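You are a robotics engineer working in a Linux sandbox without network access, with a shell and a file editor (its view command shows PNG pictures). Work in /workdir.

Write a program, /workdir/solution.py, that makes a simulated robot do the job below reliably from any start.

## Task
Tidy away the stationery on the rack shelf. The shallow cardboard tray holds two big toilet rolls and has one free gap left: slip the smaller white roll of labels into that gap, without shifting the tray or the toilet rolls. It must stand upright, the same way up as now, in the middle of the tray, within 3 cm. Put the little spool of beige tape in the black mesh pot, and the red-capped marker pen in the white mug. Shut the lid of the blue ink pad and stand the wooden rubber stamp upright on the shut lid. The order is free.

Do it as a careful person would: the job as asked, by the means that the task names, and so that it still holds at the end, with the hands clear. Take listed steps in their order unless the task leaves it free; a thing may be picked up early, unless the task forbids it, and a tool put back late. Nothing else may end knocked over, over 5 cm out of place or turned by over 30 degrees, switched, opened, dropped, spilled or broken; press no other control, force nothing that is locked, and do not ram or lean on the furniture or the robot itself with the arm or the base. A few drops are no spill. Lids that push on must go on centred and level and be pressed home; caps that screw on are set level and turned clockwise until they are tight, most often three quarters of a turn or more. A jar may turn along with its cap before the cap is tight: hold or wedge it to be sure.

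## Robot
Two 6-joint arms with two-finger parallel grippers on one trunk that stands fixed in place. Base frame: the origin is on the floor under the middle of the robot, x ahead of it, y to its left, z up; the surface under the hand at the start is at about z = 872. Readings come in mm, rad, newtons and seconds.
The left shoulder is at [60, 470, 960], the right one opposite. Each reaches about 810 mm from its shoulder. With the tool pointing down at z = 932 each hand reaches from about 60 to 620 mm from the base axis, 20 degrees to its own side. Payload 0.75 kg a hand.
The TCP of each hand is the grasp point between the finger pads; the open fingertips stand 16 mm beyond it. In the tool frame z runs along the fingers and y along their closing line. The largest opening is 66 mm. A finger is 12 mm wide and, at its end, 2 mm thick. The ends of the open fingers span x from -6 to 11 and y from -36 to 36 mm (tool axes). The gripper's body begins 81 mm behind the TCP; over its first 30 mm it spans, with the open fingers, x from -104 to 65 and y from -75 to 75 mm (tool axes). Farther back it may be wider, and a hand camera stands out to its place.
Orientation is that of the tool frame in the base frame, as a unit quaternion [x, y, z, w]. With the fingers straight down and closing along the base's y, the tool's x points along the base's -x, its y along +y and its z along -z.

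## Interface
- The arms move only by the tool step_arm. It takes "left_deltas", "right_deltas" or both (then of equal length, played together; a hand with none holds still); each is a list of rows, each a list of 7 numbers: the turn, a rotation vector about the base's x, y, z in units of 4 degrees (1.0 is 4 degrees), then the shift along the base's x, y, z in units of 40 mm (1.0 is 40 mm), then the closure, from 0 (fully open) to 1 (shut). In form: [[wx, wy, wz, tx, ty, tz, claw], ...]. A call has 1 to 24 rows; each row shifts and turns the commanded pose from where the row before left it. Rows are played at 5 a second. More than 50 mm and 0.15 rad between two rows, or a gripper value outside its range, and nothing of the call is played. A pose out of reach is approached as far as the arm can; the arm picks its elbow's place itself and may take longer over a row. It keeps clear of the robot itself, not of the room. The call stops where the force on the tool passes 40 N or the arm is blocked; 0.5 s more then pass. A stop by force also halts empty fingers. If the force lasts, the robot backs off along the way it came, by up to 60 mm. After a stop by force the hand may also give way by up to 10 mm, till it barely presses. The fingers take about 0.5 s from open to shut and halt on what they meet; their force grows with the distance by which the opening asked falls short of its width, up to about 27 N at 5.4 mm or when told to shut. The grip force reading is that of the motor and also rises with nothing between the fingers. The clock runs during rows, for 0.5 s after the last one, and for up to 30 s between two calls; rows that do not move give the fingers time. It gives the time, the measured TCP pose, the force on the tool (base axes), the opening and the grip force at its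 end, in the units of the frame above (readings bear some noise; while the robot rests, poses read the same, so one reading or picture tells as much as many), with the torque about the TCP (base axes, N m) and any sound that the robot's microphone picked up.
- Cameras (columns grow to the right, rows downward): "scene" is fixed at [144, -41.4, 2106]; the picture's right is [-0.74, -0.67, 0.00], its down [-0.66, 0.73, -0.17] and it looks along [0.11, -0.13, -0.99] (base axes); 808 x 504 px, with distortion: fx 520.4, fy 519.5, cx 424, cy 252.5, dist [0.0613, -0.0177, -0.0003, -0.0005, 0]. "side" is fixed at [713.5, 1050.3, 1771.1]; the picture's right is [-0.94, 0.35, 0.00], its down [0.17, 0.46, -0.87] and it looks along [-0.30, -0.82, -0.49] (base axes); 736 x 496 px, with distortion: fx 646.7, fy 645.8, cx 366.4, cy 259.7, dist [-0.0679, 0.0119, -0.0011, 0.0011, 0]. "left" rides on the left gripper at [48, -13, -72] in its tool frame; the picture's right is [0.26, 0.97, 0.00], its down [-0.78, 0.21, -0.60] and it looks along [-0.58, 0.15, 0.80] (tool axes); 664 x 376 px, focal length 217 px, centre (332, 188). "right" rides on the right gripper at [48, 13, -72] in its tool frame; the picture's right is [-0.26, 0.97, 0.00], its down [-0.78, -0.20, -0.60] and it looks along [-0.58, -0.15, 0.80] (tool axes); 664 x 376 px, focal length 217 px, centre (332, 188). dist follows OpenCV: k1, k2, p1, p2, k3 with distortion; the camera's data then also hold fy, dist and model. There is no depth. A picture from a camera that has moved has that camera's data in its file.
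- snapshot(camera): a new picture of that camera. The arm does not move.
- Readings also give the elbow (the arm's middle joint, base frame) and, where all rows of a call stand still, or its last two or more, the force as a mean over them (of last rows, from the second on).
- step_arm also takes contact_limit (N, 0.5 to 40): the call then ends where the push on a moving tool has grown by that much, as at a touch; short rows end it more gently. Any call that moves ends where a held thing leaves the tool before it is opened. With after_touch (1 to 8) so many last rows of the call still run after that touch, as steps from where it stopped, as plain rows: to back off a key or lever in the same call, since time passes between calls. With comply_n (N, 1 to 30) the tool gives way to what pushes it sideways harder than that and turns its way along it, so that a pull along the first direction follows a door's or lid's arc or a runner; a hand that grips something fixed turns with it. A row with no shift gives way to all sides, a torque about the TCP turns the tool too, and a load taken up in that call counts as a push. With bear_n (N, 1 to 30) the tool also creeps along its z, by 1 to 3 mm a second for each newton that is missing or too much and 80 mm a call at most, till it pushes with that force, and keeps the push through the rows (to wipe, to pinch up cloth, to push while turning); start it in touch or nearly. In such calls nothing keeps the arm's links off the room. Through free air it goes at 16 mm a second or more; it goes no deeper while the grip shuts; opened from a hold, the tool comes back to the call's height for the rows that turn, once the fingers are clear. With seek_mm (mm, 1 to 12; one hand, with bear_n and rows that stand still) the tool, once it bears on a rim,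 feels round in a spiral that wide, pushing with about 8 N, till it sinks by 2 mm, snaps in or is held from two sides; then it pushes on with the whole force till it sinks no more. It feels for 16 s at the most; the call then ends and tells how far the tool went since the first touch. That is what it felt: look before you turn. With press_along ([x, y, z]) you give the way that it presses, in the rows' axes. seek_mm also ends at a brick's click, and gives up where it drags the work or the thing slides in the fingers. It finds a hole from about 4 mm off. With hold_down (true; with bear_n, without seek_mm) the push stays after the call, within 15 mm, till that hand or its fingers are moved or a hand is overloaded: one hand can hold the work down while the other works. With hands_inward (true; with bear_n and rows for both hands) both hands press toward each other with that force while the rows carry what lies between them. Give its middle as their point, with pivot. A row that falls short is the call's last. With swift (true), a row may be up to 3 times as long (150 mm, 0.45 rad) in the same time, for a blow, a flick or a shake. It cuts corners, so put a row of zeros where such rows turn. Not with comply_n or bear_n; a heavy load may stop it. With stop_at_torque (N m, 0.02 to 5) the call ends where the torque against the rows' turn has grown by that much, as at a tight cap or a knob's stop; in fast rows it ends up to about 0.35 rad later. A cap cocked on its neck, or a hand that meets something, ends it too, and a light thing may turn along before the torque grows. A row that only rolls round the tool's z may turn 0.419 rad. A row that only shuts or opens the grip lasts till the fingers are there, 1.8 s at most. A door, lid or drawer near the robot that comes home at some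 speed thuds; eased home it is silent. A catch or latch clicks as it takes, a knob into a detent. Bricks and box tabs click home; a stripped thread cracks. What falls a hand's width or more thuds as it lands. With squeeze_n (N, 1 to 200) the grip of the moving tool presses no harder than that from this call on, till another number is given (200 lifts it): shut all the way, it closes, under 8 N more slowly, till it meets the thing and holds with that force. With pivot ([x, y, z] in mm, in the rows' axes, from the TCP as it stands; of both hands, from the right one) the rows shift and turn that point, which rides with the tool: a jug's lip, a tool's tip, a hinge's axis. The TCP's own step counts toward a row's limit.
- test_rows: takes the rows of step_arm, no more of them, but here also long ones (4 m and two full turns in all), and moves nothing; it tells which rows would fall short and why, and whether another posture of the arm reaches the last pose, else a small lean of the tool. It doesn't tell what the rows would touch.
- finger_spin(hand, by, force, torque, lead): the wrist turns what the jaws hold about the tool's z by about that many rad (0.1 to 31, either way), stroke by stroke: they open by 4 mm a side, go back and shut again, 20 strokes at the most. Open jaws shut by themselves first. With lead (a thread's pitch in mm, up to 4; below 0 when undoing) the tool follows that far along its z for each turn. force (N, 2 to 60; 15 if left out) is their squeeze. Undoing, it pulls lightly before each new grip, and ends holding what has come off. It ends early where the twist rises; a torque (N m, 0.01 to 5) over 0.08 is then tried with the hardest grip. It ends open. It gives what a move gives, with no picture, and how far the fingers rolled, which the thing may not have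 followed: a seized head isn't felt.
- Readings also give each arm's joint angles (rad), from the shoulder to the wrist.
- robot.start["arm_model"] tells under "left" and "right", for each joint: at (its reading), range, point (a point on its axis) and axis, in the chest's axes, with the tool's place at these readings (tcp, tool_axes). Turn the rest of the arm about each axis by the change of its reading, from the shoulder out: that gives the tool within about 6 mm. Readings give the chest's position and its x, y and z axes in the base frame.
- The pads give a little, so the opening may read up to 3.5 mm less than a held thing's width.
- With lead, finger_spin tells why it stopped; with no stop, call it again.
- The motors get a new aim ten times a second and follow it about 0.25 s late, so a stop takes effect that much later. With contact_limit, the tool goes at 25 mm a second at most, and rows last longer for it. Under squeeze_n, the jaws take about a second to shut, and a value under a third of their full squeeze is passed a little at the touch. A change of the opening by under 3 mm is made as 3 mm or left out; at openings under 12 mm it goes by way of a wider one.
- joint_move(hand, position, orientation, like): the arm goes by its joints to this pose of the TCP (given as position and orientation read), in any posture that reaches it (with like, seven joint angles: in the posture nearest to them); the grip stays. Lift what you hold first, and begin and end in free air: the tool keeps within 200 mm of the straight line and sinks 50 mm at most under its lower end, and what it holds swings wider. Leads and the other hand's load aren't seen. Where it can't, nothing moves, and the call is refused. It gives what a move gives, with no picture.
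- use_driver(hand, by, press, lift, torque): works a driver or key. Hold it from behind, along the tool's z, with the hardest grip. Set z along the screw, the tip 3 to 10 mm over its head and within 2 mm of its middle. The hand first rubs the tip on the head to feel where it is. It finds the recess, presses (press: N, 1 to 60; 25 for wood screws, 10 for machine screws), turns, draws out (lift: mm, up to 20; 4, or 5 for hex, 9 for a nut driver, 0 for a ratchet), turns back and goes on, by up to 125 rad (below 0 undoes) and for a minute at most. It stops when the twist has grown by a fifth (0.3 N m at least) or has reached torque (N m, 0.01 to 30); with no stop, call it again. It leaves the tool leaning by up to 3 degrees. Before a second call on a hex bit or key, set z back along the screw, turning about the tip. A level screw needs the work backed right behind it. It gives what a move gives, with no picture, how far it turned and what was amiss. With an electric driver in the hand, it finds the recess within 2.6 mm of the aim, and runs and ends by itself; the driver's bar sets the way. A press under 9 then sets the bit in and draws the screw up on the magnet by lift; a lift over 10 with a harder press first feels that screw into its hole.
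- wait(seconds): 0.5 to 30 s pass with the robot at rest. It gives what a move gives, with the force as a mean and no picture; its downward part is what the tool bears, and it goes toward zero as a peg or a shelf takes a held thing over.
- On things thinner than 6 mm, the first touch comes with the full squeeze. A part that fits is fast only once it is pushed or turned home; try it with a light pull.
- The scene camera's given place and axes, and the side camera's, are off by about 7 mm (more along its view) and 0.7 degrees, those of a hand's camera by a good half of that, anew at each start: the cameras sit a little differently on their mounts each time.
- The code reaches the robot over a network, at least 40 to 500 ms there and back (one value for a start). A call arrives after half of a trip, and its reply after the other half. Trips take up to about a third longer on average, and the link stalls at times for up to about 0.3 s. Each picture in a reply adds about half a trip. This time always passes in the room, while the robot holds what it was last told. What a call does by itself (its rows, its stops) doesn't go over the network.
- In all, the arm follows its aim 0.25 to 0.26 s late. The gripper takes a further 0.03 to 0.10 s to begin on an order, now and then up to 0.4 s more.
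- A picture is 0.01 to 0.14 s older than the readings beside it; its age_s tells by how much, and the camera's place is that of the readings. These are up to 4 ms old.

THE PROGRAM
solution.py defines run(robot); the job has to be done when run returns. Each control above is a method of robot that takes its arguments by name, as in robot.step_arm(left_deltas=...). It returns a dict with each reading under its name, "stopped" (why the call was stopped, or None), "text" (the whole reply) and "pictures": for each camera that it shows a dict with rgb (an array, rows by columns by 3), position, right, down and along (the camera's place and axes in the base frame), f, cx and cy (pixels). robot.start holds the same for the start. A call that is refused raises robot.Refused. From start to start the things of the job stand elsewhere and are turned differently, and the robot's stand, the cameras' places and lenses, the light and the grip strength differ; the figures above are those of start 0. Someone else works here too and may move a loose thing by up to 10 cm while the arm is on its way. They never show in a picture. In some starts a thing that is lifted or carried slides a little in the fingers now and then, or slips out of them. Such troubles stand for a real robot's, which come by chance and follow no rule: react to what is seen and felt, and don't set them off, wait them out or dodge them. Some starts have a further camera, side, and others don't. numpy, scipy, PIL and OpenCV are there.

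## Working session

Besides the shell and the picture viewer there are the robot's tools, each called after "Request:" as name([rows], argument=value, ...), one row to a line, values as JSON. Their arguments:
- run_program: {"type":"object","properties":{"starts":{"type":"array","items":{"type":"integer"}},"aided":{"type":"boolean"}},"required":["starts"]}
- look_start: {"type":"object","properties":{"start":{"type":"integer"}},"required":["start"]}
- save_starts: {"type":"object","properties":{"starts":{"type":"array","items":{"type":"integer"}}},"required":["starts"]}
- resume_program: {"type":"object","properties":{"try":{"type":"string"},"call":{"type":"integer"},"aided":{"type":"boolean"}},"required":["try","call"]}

Start 0 reads:
time: 0.0
left_position: [300.1, 469.8, 1158.3]
left_orientation: [-0.001, 1.0, 0.0, -0.003]
left_wrist_force: [0.4, -0.4, 0.1]
left_moment: [0.0, -0.01, 0.0]
left_grip_width: 65.9
left_finger_force: 0.1
left_joint angles: [0.0, -0.337, 0.0, 1.585, 0.0, 1.899, 0.002]
left_elbow: [17.1, 470.1, 1262.9]
right_position: [293.7, -298.8, 1157.7]
right_orientation: [0.0, 1.0, -0.003, -0.003]
right_wrist_force: [-0.1, 0.5, 0.0]
right_moment: [0.02, 0.0, 0.01]
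right_grip_width: 65.9
right_finger_force: 0.1
right_joint angles: [0.634, -0.176, 0.0, 1.436, -0.003, 1.89, 0.632]
right_elbow: [65.1, -466.2, 1266.0]
chest position: [-0.1, -0.2, 960.1]
chest axes: [[1.0, 0.0, 0.0], [0.0, 1.0, 0.0], [0.0, 0.0, 1.0]]
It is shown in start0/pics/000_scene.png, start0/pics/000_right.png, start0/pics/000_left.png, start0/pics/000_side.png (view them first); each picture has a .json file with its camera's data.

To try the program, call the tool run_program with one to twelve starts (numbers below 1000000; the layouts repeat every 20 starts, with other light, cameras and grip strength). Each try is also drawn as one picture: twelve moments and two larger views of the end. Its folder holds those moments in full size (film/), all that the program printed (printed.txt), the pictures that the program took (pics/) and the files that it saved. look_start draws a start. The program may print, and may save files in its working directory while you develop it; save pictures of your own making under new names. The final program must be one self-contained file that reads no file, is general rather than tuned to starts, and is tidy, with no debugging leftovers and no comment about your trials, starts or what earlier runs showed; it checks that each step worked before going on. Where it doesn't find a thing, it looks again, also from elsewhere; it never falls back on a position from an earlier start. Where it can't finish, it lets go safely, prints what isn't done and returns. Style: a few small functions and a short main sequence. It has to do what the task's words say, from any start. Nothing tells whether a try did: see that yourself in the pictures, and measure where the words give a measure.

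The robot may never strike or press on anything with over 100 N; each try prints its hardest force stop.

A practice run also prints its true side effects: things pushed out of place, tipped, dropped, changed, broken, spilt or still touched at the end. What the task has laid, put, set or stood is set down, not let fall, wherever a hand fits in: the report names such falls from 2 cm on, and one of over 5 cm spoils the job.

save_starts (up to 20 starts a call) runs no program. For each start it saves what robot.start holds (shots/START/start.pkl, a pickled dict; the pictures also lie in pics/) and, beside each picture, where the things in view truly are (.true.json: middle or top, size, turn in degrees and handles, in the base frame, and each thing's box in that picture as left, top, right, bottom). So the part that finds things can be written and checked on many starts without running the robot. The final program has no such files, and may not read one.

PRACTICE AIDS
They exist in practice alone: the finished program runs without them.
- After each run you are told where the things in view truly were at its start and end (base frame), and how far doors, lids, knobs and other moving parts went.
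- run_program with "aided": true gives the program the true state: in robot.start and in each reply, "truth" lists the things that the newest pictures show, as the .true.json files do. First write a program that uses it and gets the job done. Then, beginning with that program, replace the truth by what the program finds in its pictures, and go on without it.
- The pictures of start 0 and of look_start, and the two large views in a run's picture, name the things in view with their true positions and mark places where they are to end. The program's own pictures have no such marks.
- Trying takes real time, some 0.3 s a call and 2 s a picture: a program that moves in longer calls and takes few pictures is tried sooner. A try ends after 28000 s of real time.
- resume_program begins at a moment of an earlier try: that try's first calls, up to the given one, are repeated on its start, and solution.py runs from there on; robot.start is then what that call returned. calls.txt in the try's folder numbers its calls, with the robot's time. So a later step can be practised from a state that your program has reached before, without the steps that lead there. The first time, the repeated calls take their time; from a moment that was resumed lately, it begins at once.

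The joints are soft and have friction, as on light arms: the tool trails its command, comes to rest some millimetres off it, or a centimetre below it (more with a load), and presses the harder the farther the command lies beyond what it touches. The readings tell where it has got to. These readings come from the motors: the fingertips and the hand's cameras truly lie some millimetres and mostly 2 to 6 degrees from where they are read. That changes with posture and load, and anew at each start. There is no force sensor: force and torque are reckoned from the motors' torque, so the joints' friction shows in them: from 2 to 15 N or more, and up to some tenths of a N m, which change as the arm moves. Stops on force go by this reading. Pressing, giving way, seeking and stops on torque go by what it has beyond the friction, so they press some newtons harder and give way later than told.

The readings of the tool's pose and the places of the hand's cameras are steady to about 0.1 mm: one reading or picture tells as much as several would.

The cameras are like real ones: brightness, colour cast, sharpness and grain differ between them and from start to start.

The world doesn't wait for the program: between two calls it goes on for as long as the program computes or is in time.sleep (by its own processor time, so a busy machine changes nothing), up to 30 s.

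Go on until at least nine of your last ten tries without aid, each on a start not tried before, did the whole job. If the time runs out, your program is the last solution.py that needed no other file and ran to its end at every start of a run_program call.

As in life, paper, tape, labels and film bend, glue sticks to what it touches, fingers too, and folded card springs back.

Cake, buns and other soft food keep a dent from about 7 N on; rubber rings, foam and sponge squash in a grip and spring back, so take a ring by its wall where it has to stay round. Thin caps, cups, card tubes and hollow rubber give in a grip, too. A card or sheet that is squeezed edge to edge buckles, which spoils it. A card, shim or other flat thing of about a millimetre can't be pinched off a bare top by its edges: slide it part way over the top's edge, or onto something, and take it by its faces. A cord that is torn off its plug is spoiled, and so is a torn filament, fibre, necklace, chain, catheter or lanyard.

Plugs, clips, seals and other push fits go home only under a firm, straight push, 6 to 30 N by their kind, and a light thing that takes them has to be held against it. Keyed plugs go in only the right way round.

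```bash
cd /workdir; ls -laR . | head -50; nproc; free -g; python3 -c "import cv2, scipy, numpy; print(cv2.__version__, scipy.__version__, numpy.__version__)"; pip list 2>/dev/null | head -60
```

```text
.:
total 16
drwxr-xr-x  4 agent agent 4096 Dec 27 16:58 .
drwxr-xr-x 22 root  root  4096 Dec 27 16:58 ..
drwxr-xr-x  2 agent agent 4096 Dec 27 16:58 pics
drwxr-xr-x  3 agent agent 4096 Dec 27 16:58 start0

./pics:
total 8
drwxr-xr-x 2 agent agent 4096 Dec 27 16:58 .
drwxr-xr-x 4 agent agent 4096 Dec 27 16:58 ..

./start0:
total 12
drwxr-xr-x 3 agent agent 4096 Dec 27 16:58 .
drwxr-xr-x 4 agent agent 4096 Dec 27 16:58 ..
drwxr-xr-x 2 agent agent 4096 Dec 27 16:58 pics

./start0/pics:
total 1660
drwxr-xr-x 2 agent agent   4096 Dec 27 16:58 .
drwxr-xr-x 3 agent agent   4096 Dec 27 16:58 ..
-rw-r--r-- 1 agent agent    196 Jan  1  1970 000_left.json
-rw-r--r-- 1 agent agent 313272 Jan  1  1970 000_left.png
-rw-r--r-- 1 agent agent    198 Jan  1  1970 000_right.json
-rw-r--r-- 1 agent agent 309542 Jan  1  1970 000_right.png
-rw-r--r-- 1 agent agent    277 Jan  1  1970 000_scene.json
-rw-r--r-- 1 agent agent 500477 Jan  1  1970 000_scene.png
-rw-r--r-- 1 agent agent    276 Jan  1  1970 000_side.json
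-rw-r--r-- 1 agent agent 541539 Jan  1  1970 000_side.png
2
               total        used        free      shared  buff/cache   available
Mem:               3           0           3           0           0           3
Swap:              0           0           0
4.12.0 1.16.1 2.3.5
```

View /workdir/start0/pics/000_scene.png

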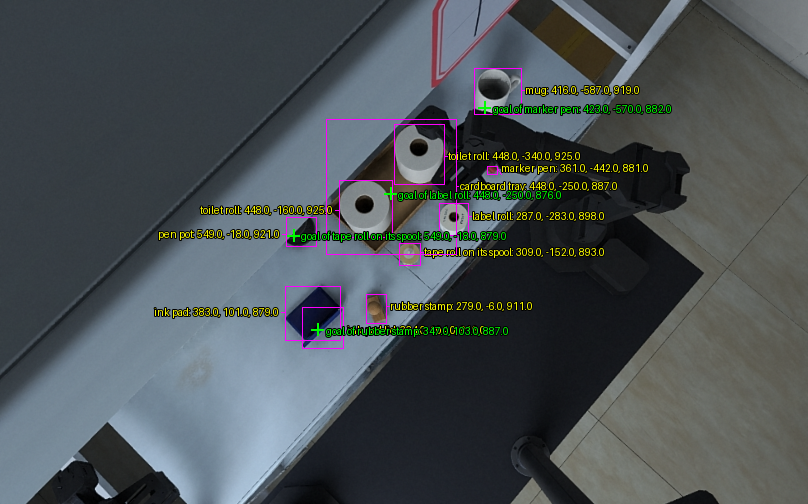

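View /workdir/start0/pics/000_right.png

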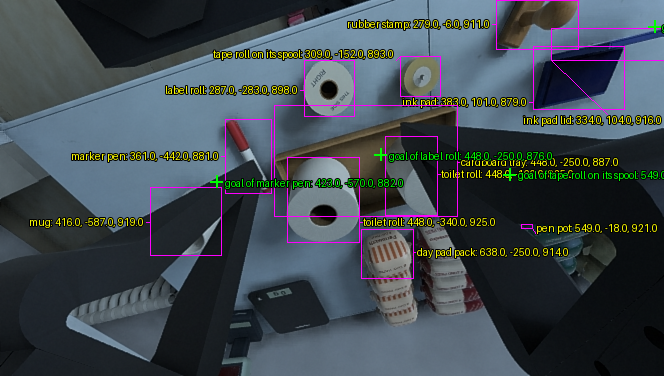

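View /workdir/start0/pics/000_left.png

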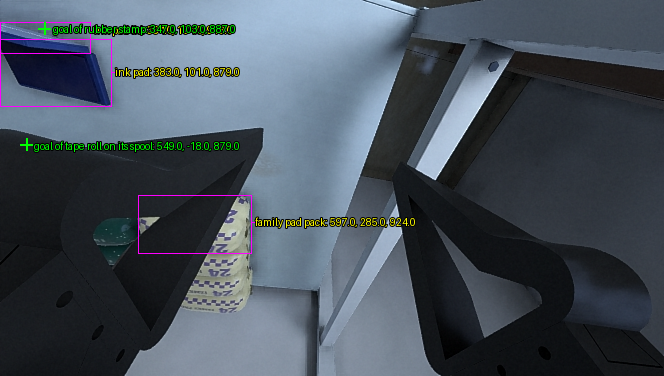

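View /workdir/start0/pics/000_side.png

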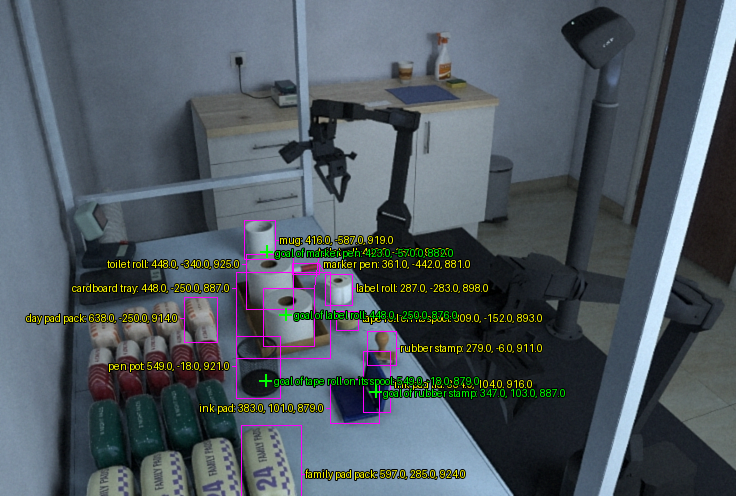

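Request:
save_starts(starts=[0,1,2,3,4,5,6,7,8,9,10,11,12,13,14,15,16,17,18,19])

```text
shots/0: start.pkl, pics/000_scene.true.json, pics/000_right.true.json, pics/000_left.true.json, pics/000_side.true.json
shots/1: start.pkl, pics/000_scene.true.json, pics/000_right.true.json, pics/000_left.true.json, pics/000_side.true.json
shots/2: start.pkl, pics/000_scene.true.json, pics/000_right.true.json, pics/000_left.true.json, pics/000_side.true.json
shots/3: start.pkl, pics/000_scene.true.json, pics/000_right.true.json, pics/000_left.true.json, pics/000_side.true.json
shots/4: start.pkl, pics/000_scene.true.json, pics/000_right.true.json, pics/000_left.true.json, pics/000_side.true.json
shots/5: start.pkl, pics/000_scene.true.json, pics/000_right.true.json, pics/000_left.true.json, pics/000_side.true.json
shots/6: start.pkl, pics/000_scene.true.json, pics/000_right.true.json, pics/000_left.true.json, pics/000_side.true.json
shots/7: start.pkl, pics/000_scene.true.json, pics/000_right.true.json, pics/000_left.true.json, pics/000_side.true.json
shots/8: start.pkl, pics/000_scene.true.json, pics/000_right.true.json, pics/000_left.true.json, pics/000_side.true.json
shots/9: start.pkl, pics/000_scene.true.json, pics/000_right.true.json, pics/000_left.true.json, pics/000_side.true.json
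shots/10: start.pkl, pics/000_scene.true.json, pics/000_right.true.json, pics/000_left.true.json, pics/000_side.true.json
shots/11: start.pkl, pics/000_scene.true.json, pics/000_right.true.json, pics/000_left.true.json, pics/000_side.true.json
shots/12: start.pkl, pics/000_scene.true.json, pics/000_right.true.json, pics/000_left.true.json, pics/000_side.true.json
shots/13: start.pkl, pics/000_scene.true.json, pics/000_right.true.json, pics/000_left.true.json, pics/000_side.true.json
shots/14: start.pkl, pics/000_scene.true.json, pics/000_right.true.json, pics/000_left.true.json, pics/000_side.true.json
shots/15: start.pkl, pics/000_scene.true.json, pics/000_right.true.json, pics/000_left.true.json, pics/000_side.true.json
shots/16: start.pkl, pics/000_scene.true.json, pics/000_right.true.json, pics/000_left.true.json, pics/000_side.true.json
shots/17: start.pkl, pics/000_scene.true.json, pics/000_right.true.json, pics/000_left.true.json, pics/000_side.true.json
shots/18: start.pkl, pics/000_scene.true.json, pics/000_right.true.json, pics/000_left.true.json, pics/000_side.true.json
shots/19: start.pkl, pics/000_scene.true.json, pics/000_right.true.json, pics/000_left.true.json, pics/000_side.true.json
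```

```bash
cd /workdir; cat start0/pics/*.json; ls -R shots | head -40; python3 -m pip list 2>/dev/null; which gcc g++ cc; python3 --version
```

```text
{"position": [251.6, 456.2, 1232.0], "right": [-0.2579, 0.9662, 0.0026], "down": [0.7787, 0.2063, 0.5925], "along": [0.5719, 0.1549, -0.8056], "f": 216.9, "cx": 332.0, "cy": 188.0, "age_s": 0.027}{"position": [246.1, -285.3, 1230.5], "right": [0.2551, 0.9669, -0.0084], "down": [0.7799, -0.2005, 0.593], "along": [0.5717, -0.1578, -0.8052], "f": 216.9, "cx": 332.0, "cy": 188.0, "age_s": 0.045}{"position": [144.0, -41.4, 2106.0], "right": [-0.7395, -0.6732, 0.0], "down": [-0.6634, 0.7287, -0.1703], "along": [0.1146, -0.1259, -0.9854], "f": 520.4, "cx": 424.0, "cy": 252.5, "fy": 519.5, "dist": [0.0613, -0.0177, -0.0003, -0.0005, 0], "model": "radial", "age_s": 0.029}{"position": [713.5, 1050.3, 1771.1], "right": [-0.9384, 0.3456, 0.0], "down": [0.1696, 0.4606, -0.8713], "along": [-0.3011, -0.8176, -0.4908], "f": 646.7, "cx": 366.4, "cy": 259.7, "fy": 645.8, "dist": [-0.0679, 0.0119, -0.0011, 0.0011, 0], "model": "radial", "age_s": 0.034}shots:
0
1
10
11
12
13
14
15
16
17
18
19
2
3
4
5
6
7
8
9

shots/0:
pics
start.pkl

shots/0/pics:
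000_left.json
000_left.png
000_left.true.json
000_right.json
000_right.png
000_right.true.json
000_scene.json
000_scene.png
000_scene.true.json
000_side.json
000_side.png
000_side.true.json

Python 3.13.15which: no gcc in (/usr/local/sbin:/usr/local/bin:/usr/sbin:/usr/bin:/sbin:/bin)
which: no g++ in (/usr/local/sbin:/usr/local/bin:/usr/sbin:/usr/bin:/sbin:/bin)
which: no cc in (/usr/local/sbin:/usr/local/bin:/usr/sbin:/usr/bin:/sbin:/bin)
```

```bash
cd /workdir; cat shots/0/pics/000_scene.true.json; echo; cat shots/0/pics/000_side.true.json; echo; python3 -c "
import pickle
d=pickle.load(open('shots/0/start.pkl','rb'))
for k,v in d.items():
    if k=='pictures':
        for c,p in v.items(): print(c,{a:(b if a!='rgb' else b.shape) for a,b in p.items()})
    else: print(k,':',v)
"; python3 -c "
import pkgutil
print([m.name for m in pkgutil.iter_modules() if 'site-packages' in str(m.module_finder)])"
```

```text
{"time_s": 0.0, "things": [{"name": "label roll", "centre": [287.0, -283.0, 898.0], "size": [66.0, 66.0, 52.0], "yaw": -60.0, "tilt": 0, "foot_top_z": [872.0, 924.0], "box": [439, 203, 468, 235]}, {"name": "delivery tray", "top": [448.0, -250.0, 876.0], "size": [294.0, 154.0], "yaw": -90.0}, {"name": "tape roll on its spool", "centre": [309.0, -152.0, 893.0], "size": [50.0, 50.0, 42.0], "yaw": 136.0, "tilt": 0, "foot_top_z": [872.0, 914.0], "box": [399, 243, 420, 265]}, {"name": "pen pot", "centre": [549.0, -18.0, 921.0], "size": [80.0, 80.0, 98.0], "yaw": -17.0, "tilt": 0, "foot_top_z": [872.0, 970.0], "box": [286, 217, 316, 246]}, {"name": "marker pen", "centre": [361.0, -442.0, 881.0], "size": [135.0, 20.0, 18.0], "yaw": -179.0, "tilt": 0, "foot_top_z": [872.0, 890.0], "box": [487, 166, 497, 174]}, {"name": "mug", "centre": [416.0, -587.0, 919.0], "size": [116.0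, 78.0, 95.0], "yaw": -111.0, "tilt": 0, "foot_top_z": [872.0, 967.0], "handles": [[397.0, -637.0, 927.0]], "box": [474, 68, 521, 114]}, {"name": "ink pad lid", "centre": [334.0, 104.0, 916.0], "handles": [[330.0, 104.0, 951.0]], "moves": "turns", "axis": [-0.05, -1.0, 0.0], "pivot": [347.0, 103.0, 881.0], "now": 100.2, "shut_open": [0.0, 180.0], "box": [302, 307, 343, 348]}, {"name": "rubber stamp", "centre": [279.0, -6.0, 911.0], "size": [62.0, 32.0, 78.0], "yaw": 152.0, "tilt": 0, "foot_top_z": [872.0, 950.0], "handles": [[279.0, -6.0, 933.0]], "box": [366, 294, 386, 323]}, {"name": "ink pad", "centre": [383.0, 101.0, 879.0], "size": [110.0, 72.0, 14.0], "yaw": 87.0, "tilt": 0, "foot_top_z": [872.0, 886.0], "box": [285, 286, 340, 340]}, {"name": "toilet roll", "centre": [448.0, -340.0, 925.0], "size": [112.0, 112.0, 98.0], "yaw": -90.0, "tilt": 0, "foot_top_z": [876.0, 974.0], "box": [394, 124, 444, 184]}, {"name": "toilet roll", "centre": [448.0, -160.0, 925.0], "size": [112.0, 112.0, 98.0], "yaw": -90.0, "tilt": 0, "foot_top_z": [876.0, 974.0], "box": [339, 180, 392, 237]}, {"name": "cardboard tray", "centre": [448.0, -250.0, 887.0], "size": [300.0, 160.0, 30.0], "yaw": -90.0, "tilt": 0, "foot_top_z": [872.0, 902.0], "box": [326, 119, 456, 254]}, {"name": "family pad pack", "centre": [597.0, 285.0, 924.0], "size": [176.0, 71.0, 105.0], "yaw": -93.0, "tilt": 0, "foot_top_z": [872.0, 977.0]}, {"name": "day pad pack", "centre": [638.0, -250.0, 914.0], "size": [97.0, 60.0, 83.0], "yaw": -87.0, "tilt": 0, "foot_top_z": [872.0, 955.0]}]}
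{"time_s": 0.0, "things": [{"name": "label roll", "centre": [287.0, -283.0, 898.0], "size": [66.0, 66.0, 52.0], "yaw": -60.0, "tilt": 0, "foot_top_z": [872.0, 924.0], "box": [325, 274, 352, 305]}, {"name": "delivery tray", "top": [448.0, -250.0, 876.0], "size": [294.0, 154.0], "yaw": -90.0}, {"name": "tape roll on its spool", "centre": [309.0, -152.0, 893.0], "size": [50.0, 50.0, 42.0], "yaw": 136.0, "tilt": 0, "foot_top_z": [872.0, 914.0], "box": [336, 311, 358, 330]}, {"name": "pen pot", "centre": [549.0, -18.0, 921.0], "size": [80.0, 80.0, 98.0], "yaw": -17.0, "tilt": 0, "foot_top_z": [872.0, 970.0], "box": [236, 336, 280, 398]}, {"name": "marker pen", "centre": [361.0, -442.0, 881.0], "size": [135.0, 20.0, 18.0], "yaw": -179.0, "tilt": 0, "foot_top_z": [872.0, 890.0], "box": [292, 263, 319, 274]}, {"name": "mug", "centre": [416.0, -587.0, 919.0], "size": [116.0, 78.0, 95.0], "yaw": -111.0, "tilt": 0, "foot_top_z": [872.0, 967.0], "handles": [[397.0, -637.0, 927.0]], "box": [244, 220, 275, 259]}, {"name": "ink pad lid", "centre": [334.0, 104.0, 916.0], "handles": [[330.0, 104.0, 951.0]], "moves": "turns", "axis": [-0.05, -1.0, 0.0], "pivot": [347.0, 103.0, 881.0], "now": 100.2, "shut_open": [0.0, 180.0], "box": [363, 351, 390, 412]}, {"name": "rubber stamp", "centre": [279.0, -6.0, 911.0], "size": [62.0, 32.0, 78.0], "yaw": 152.0, "tilt": 0, "foot_top_z": [872.0, 950.0], "handles": [[279.0, -6.0, 933.0]], "box": [367, 331, 396, 365]}, {"name": "ink pad", "centre": [383.0, 101.0, 879.0], "size": [110.0, 72.0, 14.0], "yaw": 87.0, "tilt": 0, "foot_top_z": [872.0, 886.0], "box": [330, 379, 379, 423]}, {"name": "toilet roll", "centre": [448.0, -340.0, 925.0], "size": [112.0, 112.0, 98.0], "yaw": -90.0, "tilt": 0, "foot_top_z": [876.0, 974.0], "box": [246, 254, 293, 309]},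 {"name": "toilet roll", "centre": [448.0, -160.0, 925.0], "size": [112.0, 112.0, 98.0], "yaw": -90.0, "tilt": 0, "foot_top_z": [876.0, 974.0], "box": [263, 288, 314, 346]}, {"name": "cardboard tray", "centre": [448.0, -250.0, 887.0], "size": [300.0, 160.0, 30.0], "yaw": -90.0, "tilt": 0, "foot_top_z": [872.0, 902.0], "box": [236, 272, 330, 358]}, {"name": "family pad pack", "centre": [597.0, 285.0, 924.0], "size": [176.0, 71.0, 105.0], "yaw": -93.0, "tilt": 0, "foot_top_z": [872.0, 977.0], "box": [241, 425, 301, 526]}, {"name": "day pad pack", "centre": [638.0, -250.0, 914.0], "size": [97.0, 60.0, 83.0], "yaw": -87.0, "tilt": 0, "foot_top_z": [872.0, 955.0], "box": [184, 297, 217, 342]}]}
stopped : None
text : time: 0.0
left_position: [300.1, 469.8, 1158.3]
left_orientation: [-0.001, 1.0, 0.0, -0.003]
left_wrist_force: [0.4, -0.4, 0.1]
left_moment: [0.0, -0.01, 0.0]
left_grip_width: 65.9
left_finger_force: 0.1
left_joint angles: [0.0, -0.337, 0.0, 1.585, 0.0, 1.899, 0.002]
left_elbow: [17.1, 470.1, 1262.9]
right_position: [293.7, -298.8, 1157.7]
right_orientation: [0.0, 1.0, -0.003, -0.003]
right_wrist_force: [-0.1, 0.5, 0.0]
right_moment: [0.02, 0.0, 0.01]
right_grip_width: 65.9
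right_finger_force: 0.1
right_joint angles: [0.634, -0.176, 0.0, 1.436, -0.003, 1.89, 0.632]
right_elbow: [65.1, -466.2, 1266.0]
chest position: [-0.1, -0.2, 960.1]
chest axes: [[1.0, 0.0, 0.0], [0.0, 1.0, 0.0], [0.0, 0.0, 1.0]]
time : 0.0
left_position : [300.1, 469.8, 1158.3]
left_orientation : [-0.001, 1.0, 0.0, -0.003]
left_wrist_force : [0.4, -0.4, 0.1]
left_moment : [0.0, -0.01, 0.0]
left_grip_width : 65.9
left_finger_force : 0.1
left_joint angles : [0.0, -0.337, 0.0, 1.585, 0.0, 1.899, 0.002]
left_elbow : [17.1, 470.1, 1262.9]
right_position : [293.7, -298.8, 1157.7]
right_orientation : [0.0, 1.0, -0.003, -0.003]
right_wrist_force : [-0.1, 0.5, 0.0]
right_moment : [0.02, 0.0, 0.01]
right_grip_width : 65.9
right_finger_force : 0.1
right_joint angles : [0.634, -0.176, 0.0, 1.436, -0.003, 1.89, 0.632]
right_elbow : [65.1, -466.2, 1266.0]
chest position : [-0.1, -0.2, 960.1]
chest axes : [[1.0, 0.0, 0.0], [0.0, 1.0, 0.0], [0.0, 0.0, 1.0]]
scene {'position': array([ 144. ,  -41.4, 2106. ]), 'right': array([-0.7395, -0.6732,  0.    ]), 'down': array([-0.6634,  0.7287, -0.1703]), 'along': array([ 0.1146, -0.1259, -0.9854]), 'f': 520.4, 'cx': 424.0, 'cy': 252.5, 'fy': 519.5, 'dist': array([ 0.0613, -0.0177, -0.0003, -0.0005,  0.    ]), 'model': 'radial', 'age_s': 0.029, 'rgb': (504, 808, 3)}
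right {'position': array([ 246.1, -285.3, 1230.5]), 'right': array([ 0.2551,  0.9669, -0.0084]), 'down': array([ 0.7799, -0.2005,  0.593 ]), 'along': array([ 0.5717, -0.1578, -0.8052]), 'f': 216.9, 'cx': 332.0, 'cy': 188.0, 'age_s': 0.045, 'rgb': (376, 664, 3)}
left {'position': array([ 251.6,  456.2, 1232. ]), 'right': array([-0.2579,  0.9662,  0.0026]), 'down': array([0.7787, 0.2063, 0.5925]), 'along': array([ 0.5719,  0.1549, -0.8056]), 'f': 216.9, 'cx': 332.0, 'cy': 188.0, 'age_s': 0.027, 'rgb': (376, 664, 3)}
side {'position': array([ 713.5, 1050.3, 1771.1]), 'right': array([-0.9384,  0.3456,  0.    ]), 'down': array([ 0.1696,  0.4606, -0.8713]), 'along': array([-0.3011, -0.8176, -0.4908]), 'f': 646.7, 'cx': 366.4, 'cy': 259.7, 'fy': 645.8, 'dist': array([-0.0679,  0.0119, -0.0011,  0.0011,  0.    ]), 'model': 'radial', 'age_s': 0.034, 'rgb': (496, 736, 3)}
arm_model : {'left': {'at': [0.00087, -0.33755, 0.0, 1.58476, -0.00017, 1.89962, 0.00157], 'range': [[-3.05433, 3.05433], [-1.81514, 1.22173], [0.0, 0.0], [0.03491, 3.10669], [-3.05433, 3.05433], [-1.8326, 2.19911], [-3.05433, 3.05433]], 'point': [[60.0, 470.0, -48.1], [60.0, 470.0, 0.0], [60.0, 470.0, 0.0], [16.8, 470.0, 302.8], [206.5, 469.9, 366.4], [301.3, 469.8, 398.2], [300.7, 469.8, 293.4]], 'axis': [[0.0, 0.0, -1.0], [0.0009, 1.0, 0.0], [0.0, 0.0, 0.0], [0.0009, 1.0, 0.0], [-0.9481, 0.0008, -0.3179], [0.0008, 1.0, 0.0002], [0.0053, -0.0002, 1.0]], 'slides': [False, False, False, False, False, False, False], 'tcp': [300.3, 469.8, 198.4], 'tool_axes': [[-1.0, -0.0016, 0.0045], [-0.0016, 1.0, 0.0002], [-0.0045, 0.0002, -1.0]]}, 'right': {'at': [0.63373, -0.17645, 0.0, 1.4371, -0.00279, 1.89054, 0.63181], 'range': [[-3.05433, 3.05433], [-1.81514, 1.22173], [0.0, 0.0], [0.03491, 3.10669], [-3.05433, 3.05433],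 [-1.8326, 2.19911], [-3.05433, 3.05433]], 'point': [[60.0, -470.0, -48.0], [60.0, -470.0, 0.0], [60.0, -470.0, 0.0], [64.8, -466.5, 305.8], [218.3, -353.7, 366.8], [295.0, -297.3, 397.4], [294.4, -298.1, 292.6]], 'axis': [[0.0, 0.0, 1.0], [-0.5922, 0.8058, 0.0], [0.0, 0.0, 0.0], [-0.5922, 0.8058, 0.0], [0.7673, 0.5639, 0.3053], [-0.5915, 0.8063, -0.0027], [-0.0061, -0.0078, -1.0]], 'slides': [False, False, False, False, False, False, False], 'tcp': [293.8, -298.8, 197.6], 'tool_axes': [[-1.0, -0.0003, 0.0053], [-0.0003, 1.0, -0.0078], [-0.0053, -0.0078, -1.0]]}}
['OpenGL', 'PIL', 'absl', 'etils', 'fsspec', 'glfw', 'importlib_resources', 'mujoco', 'numpy', 'scipy', 'typing_extensions', 'zipp']
```

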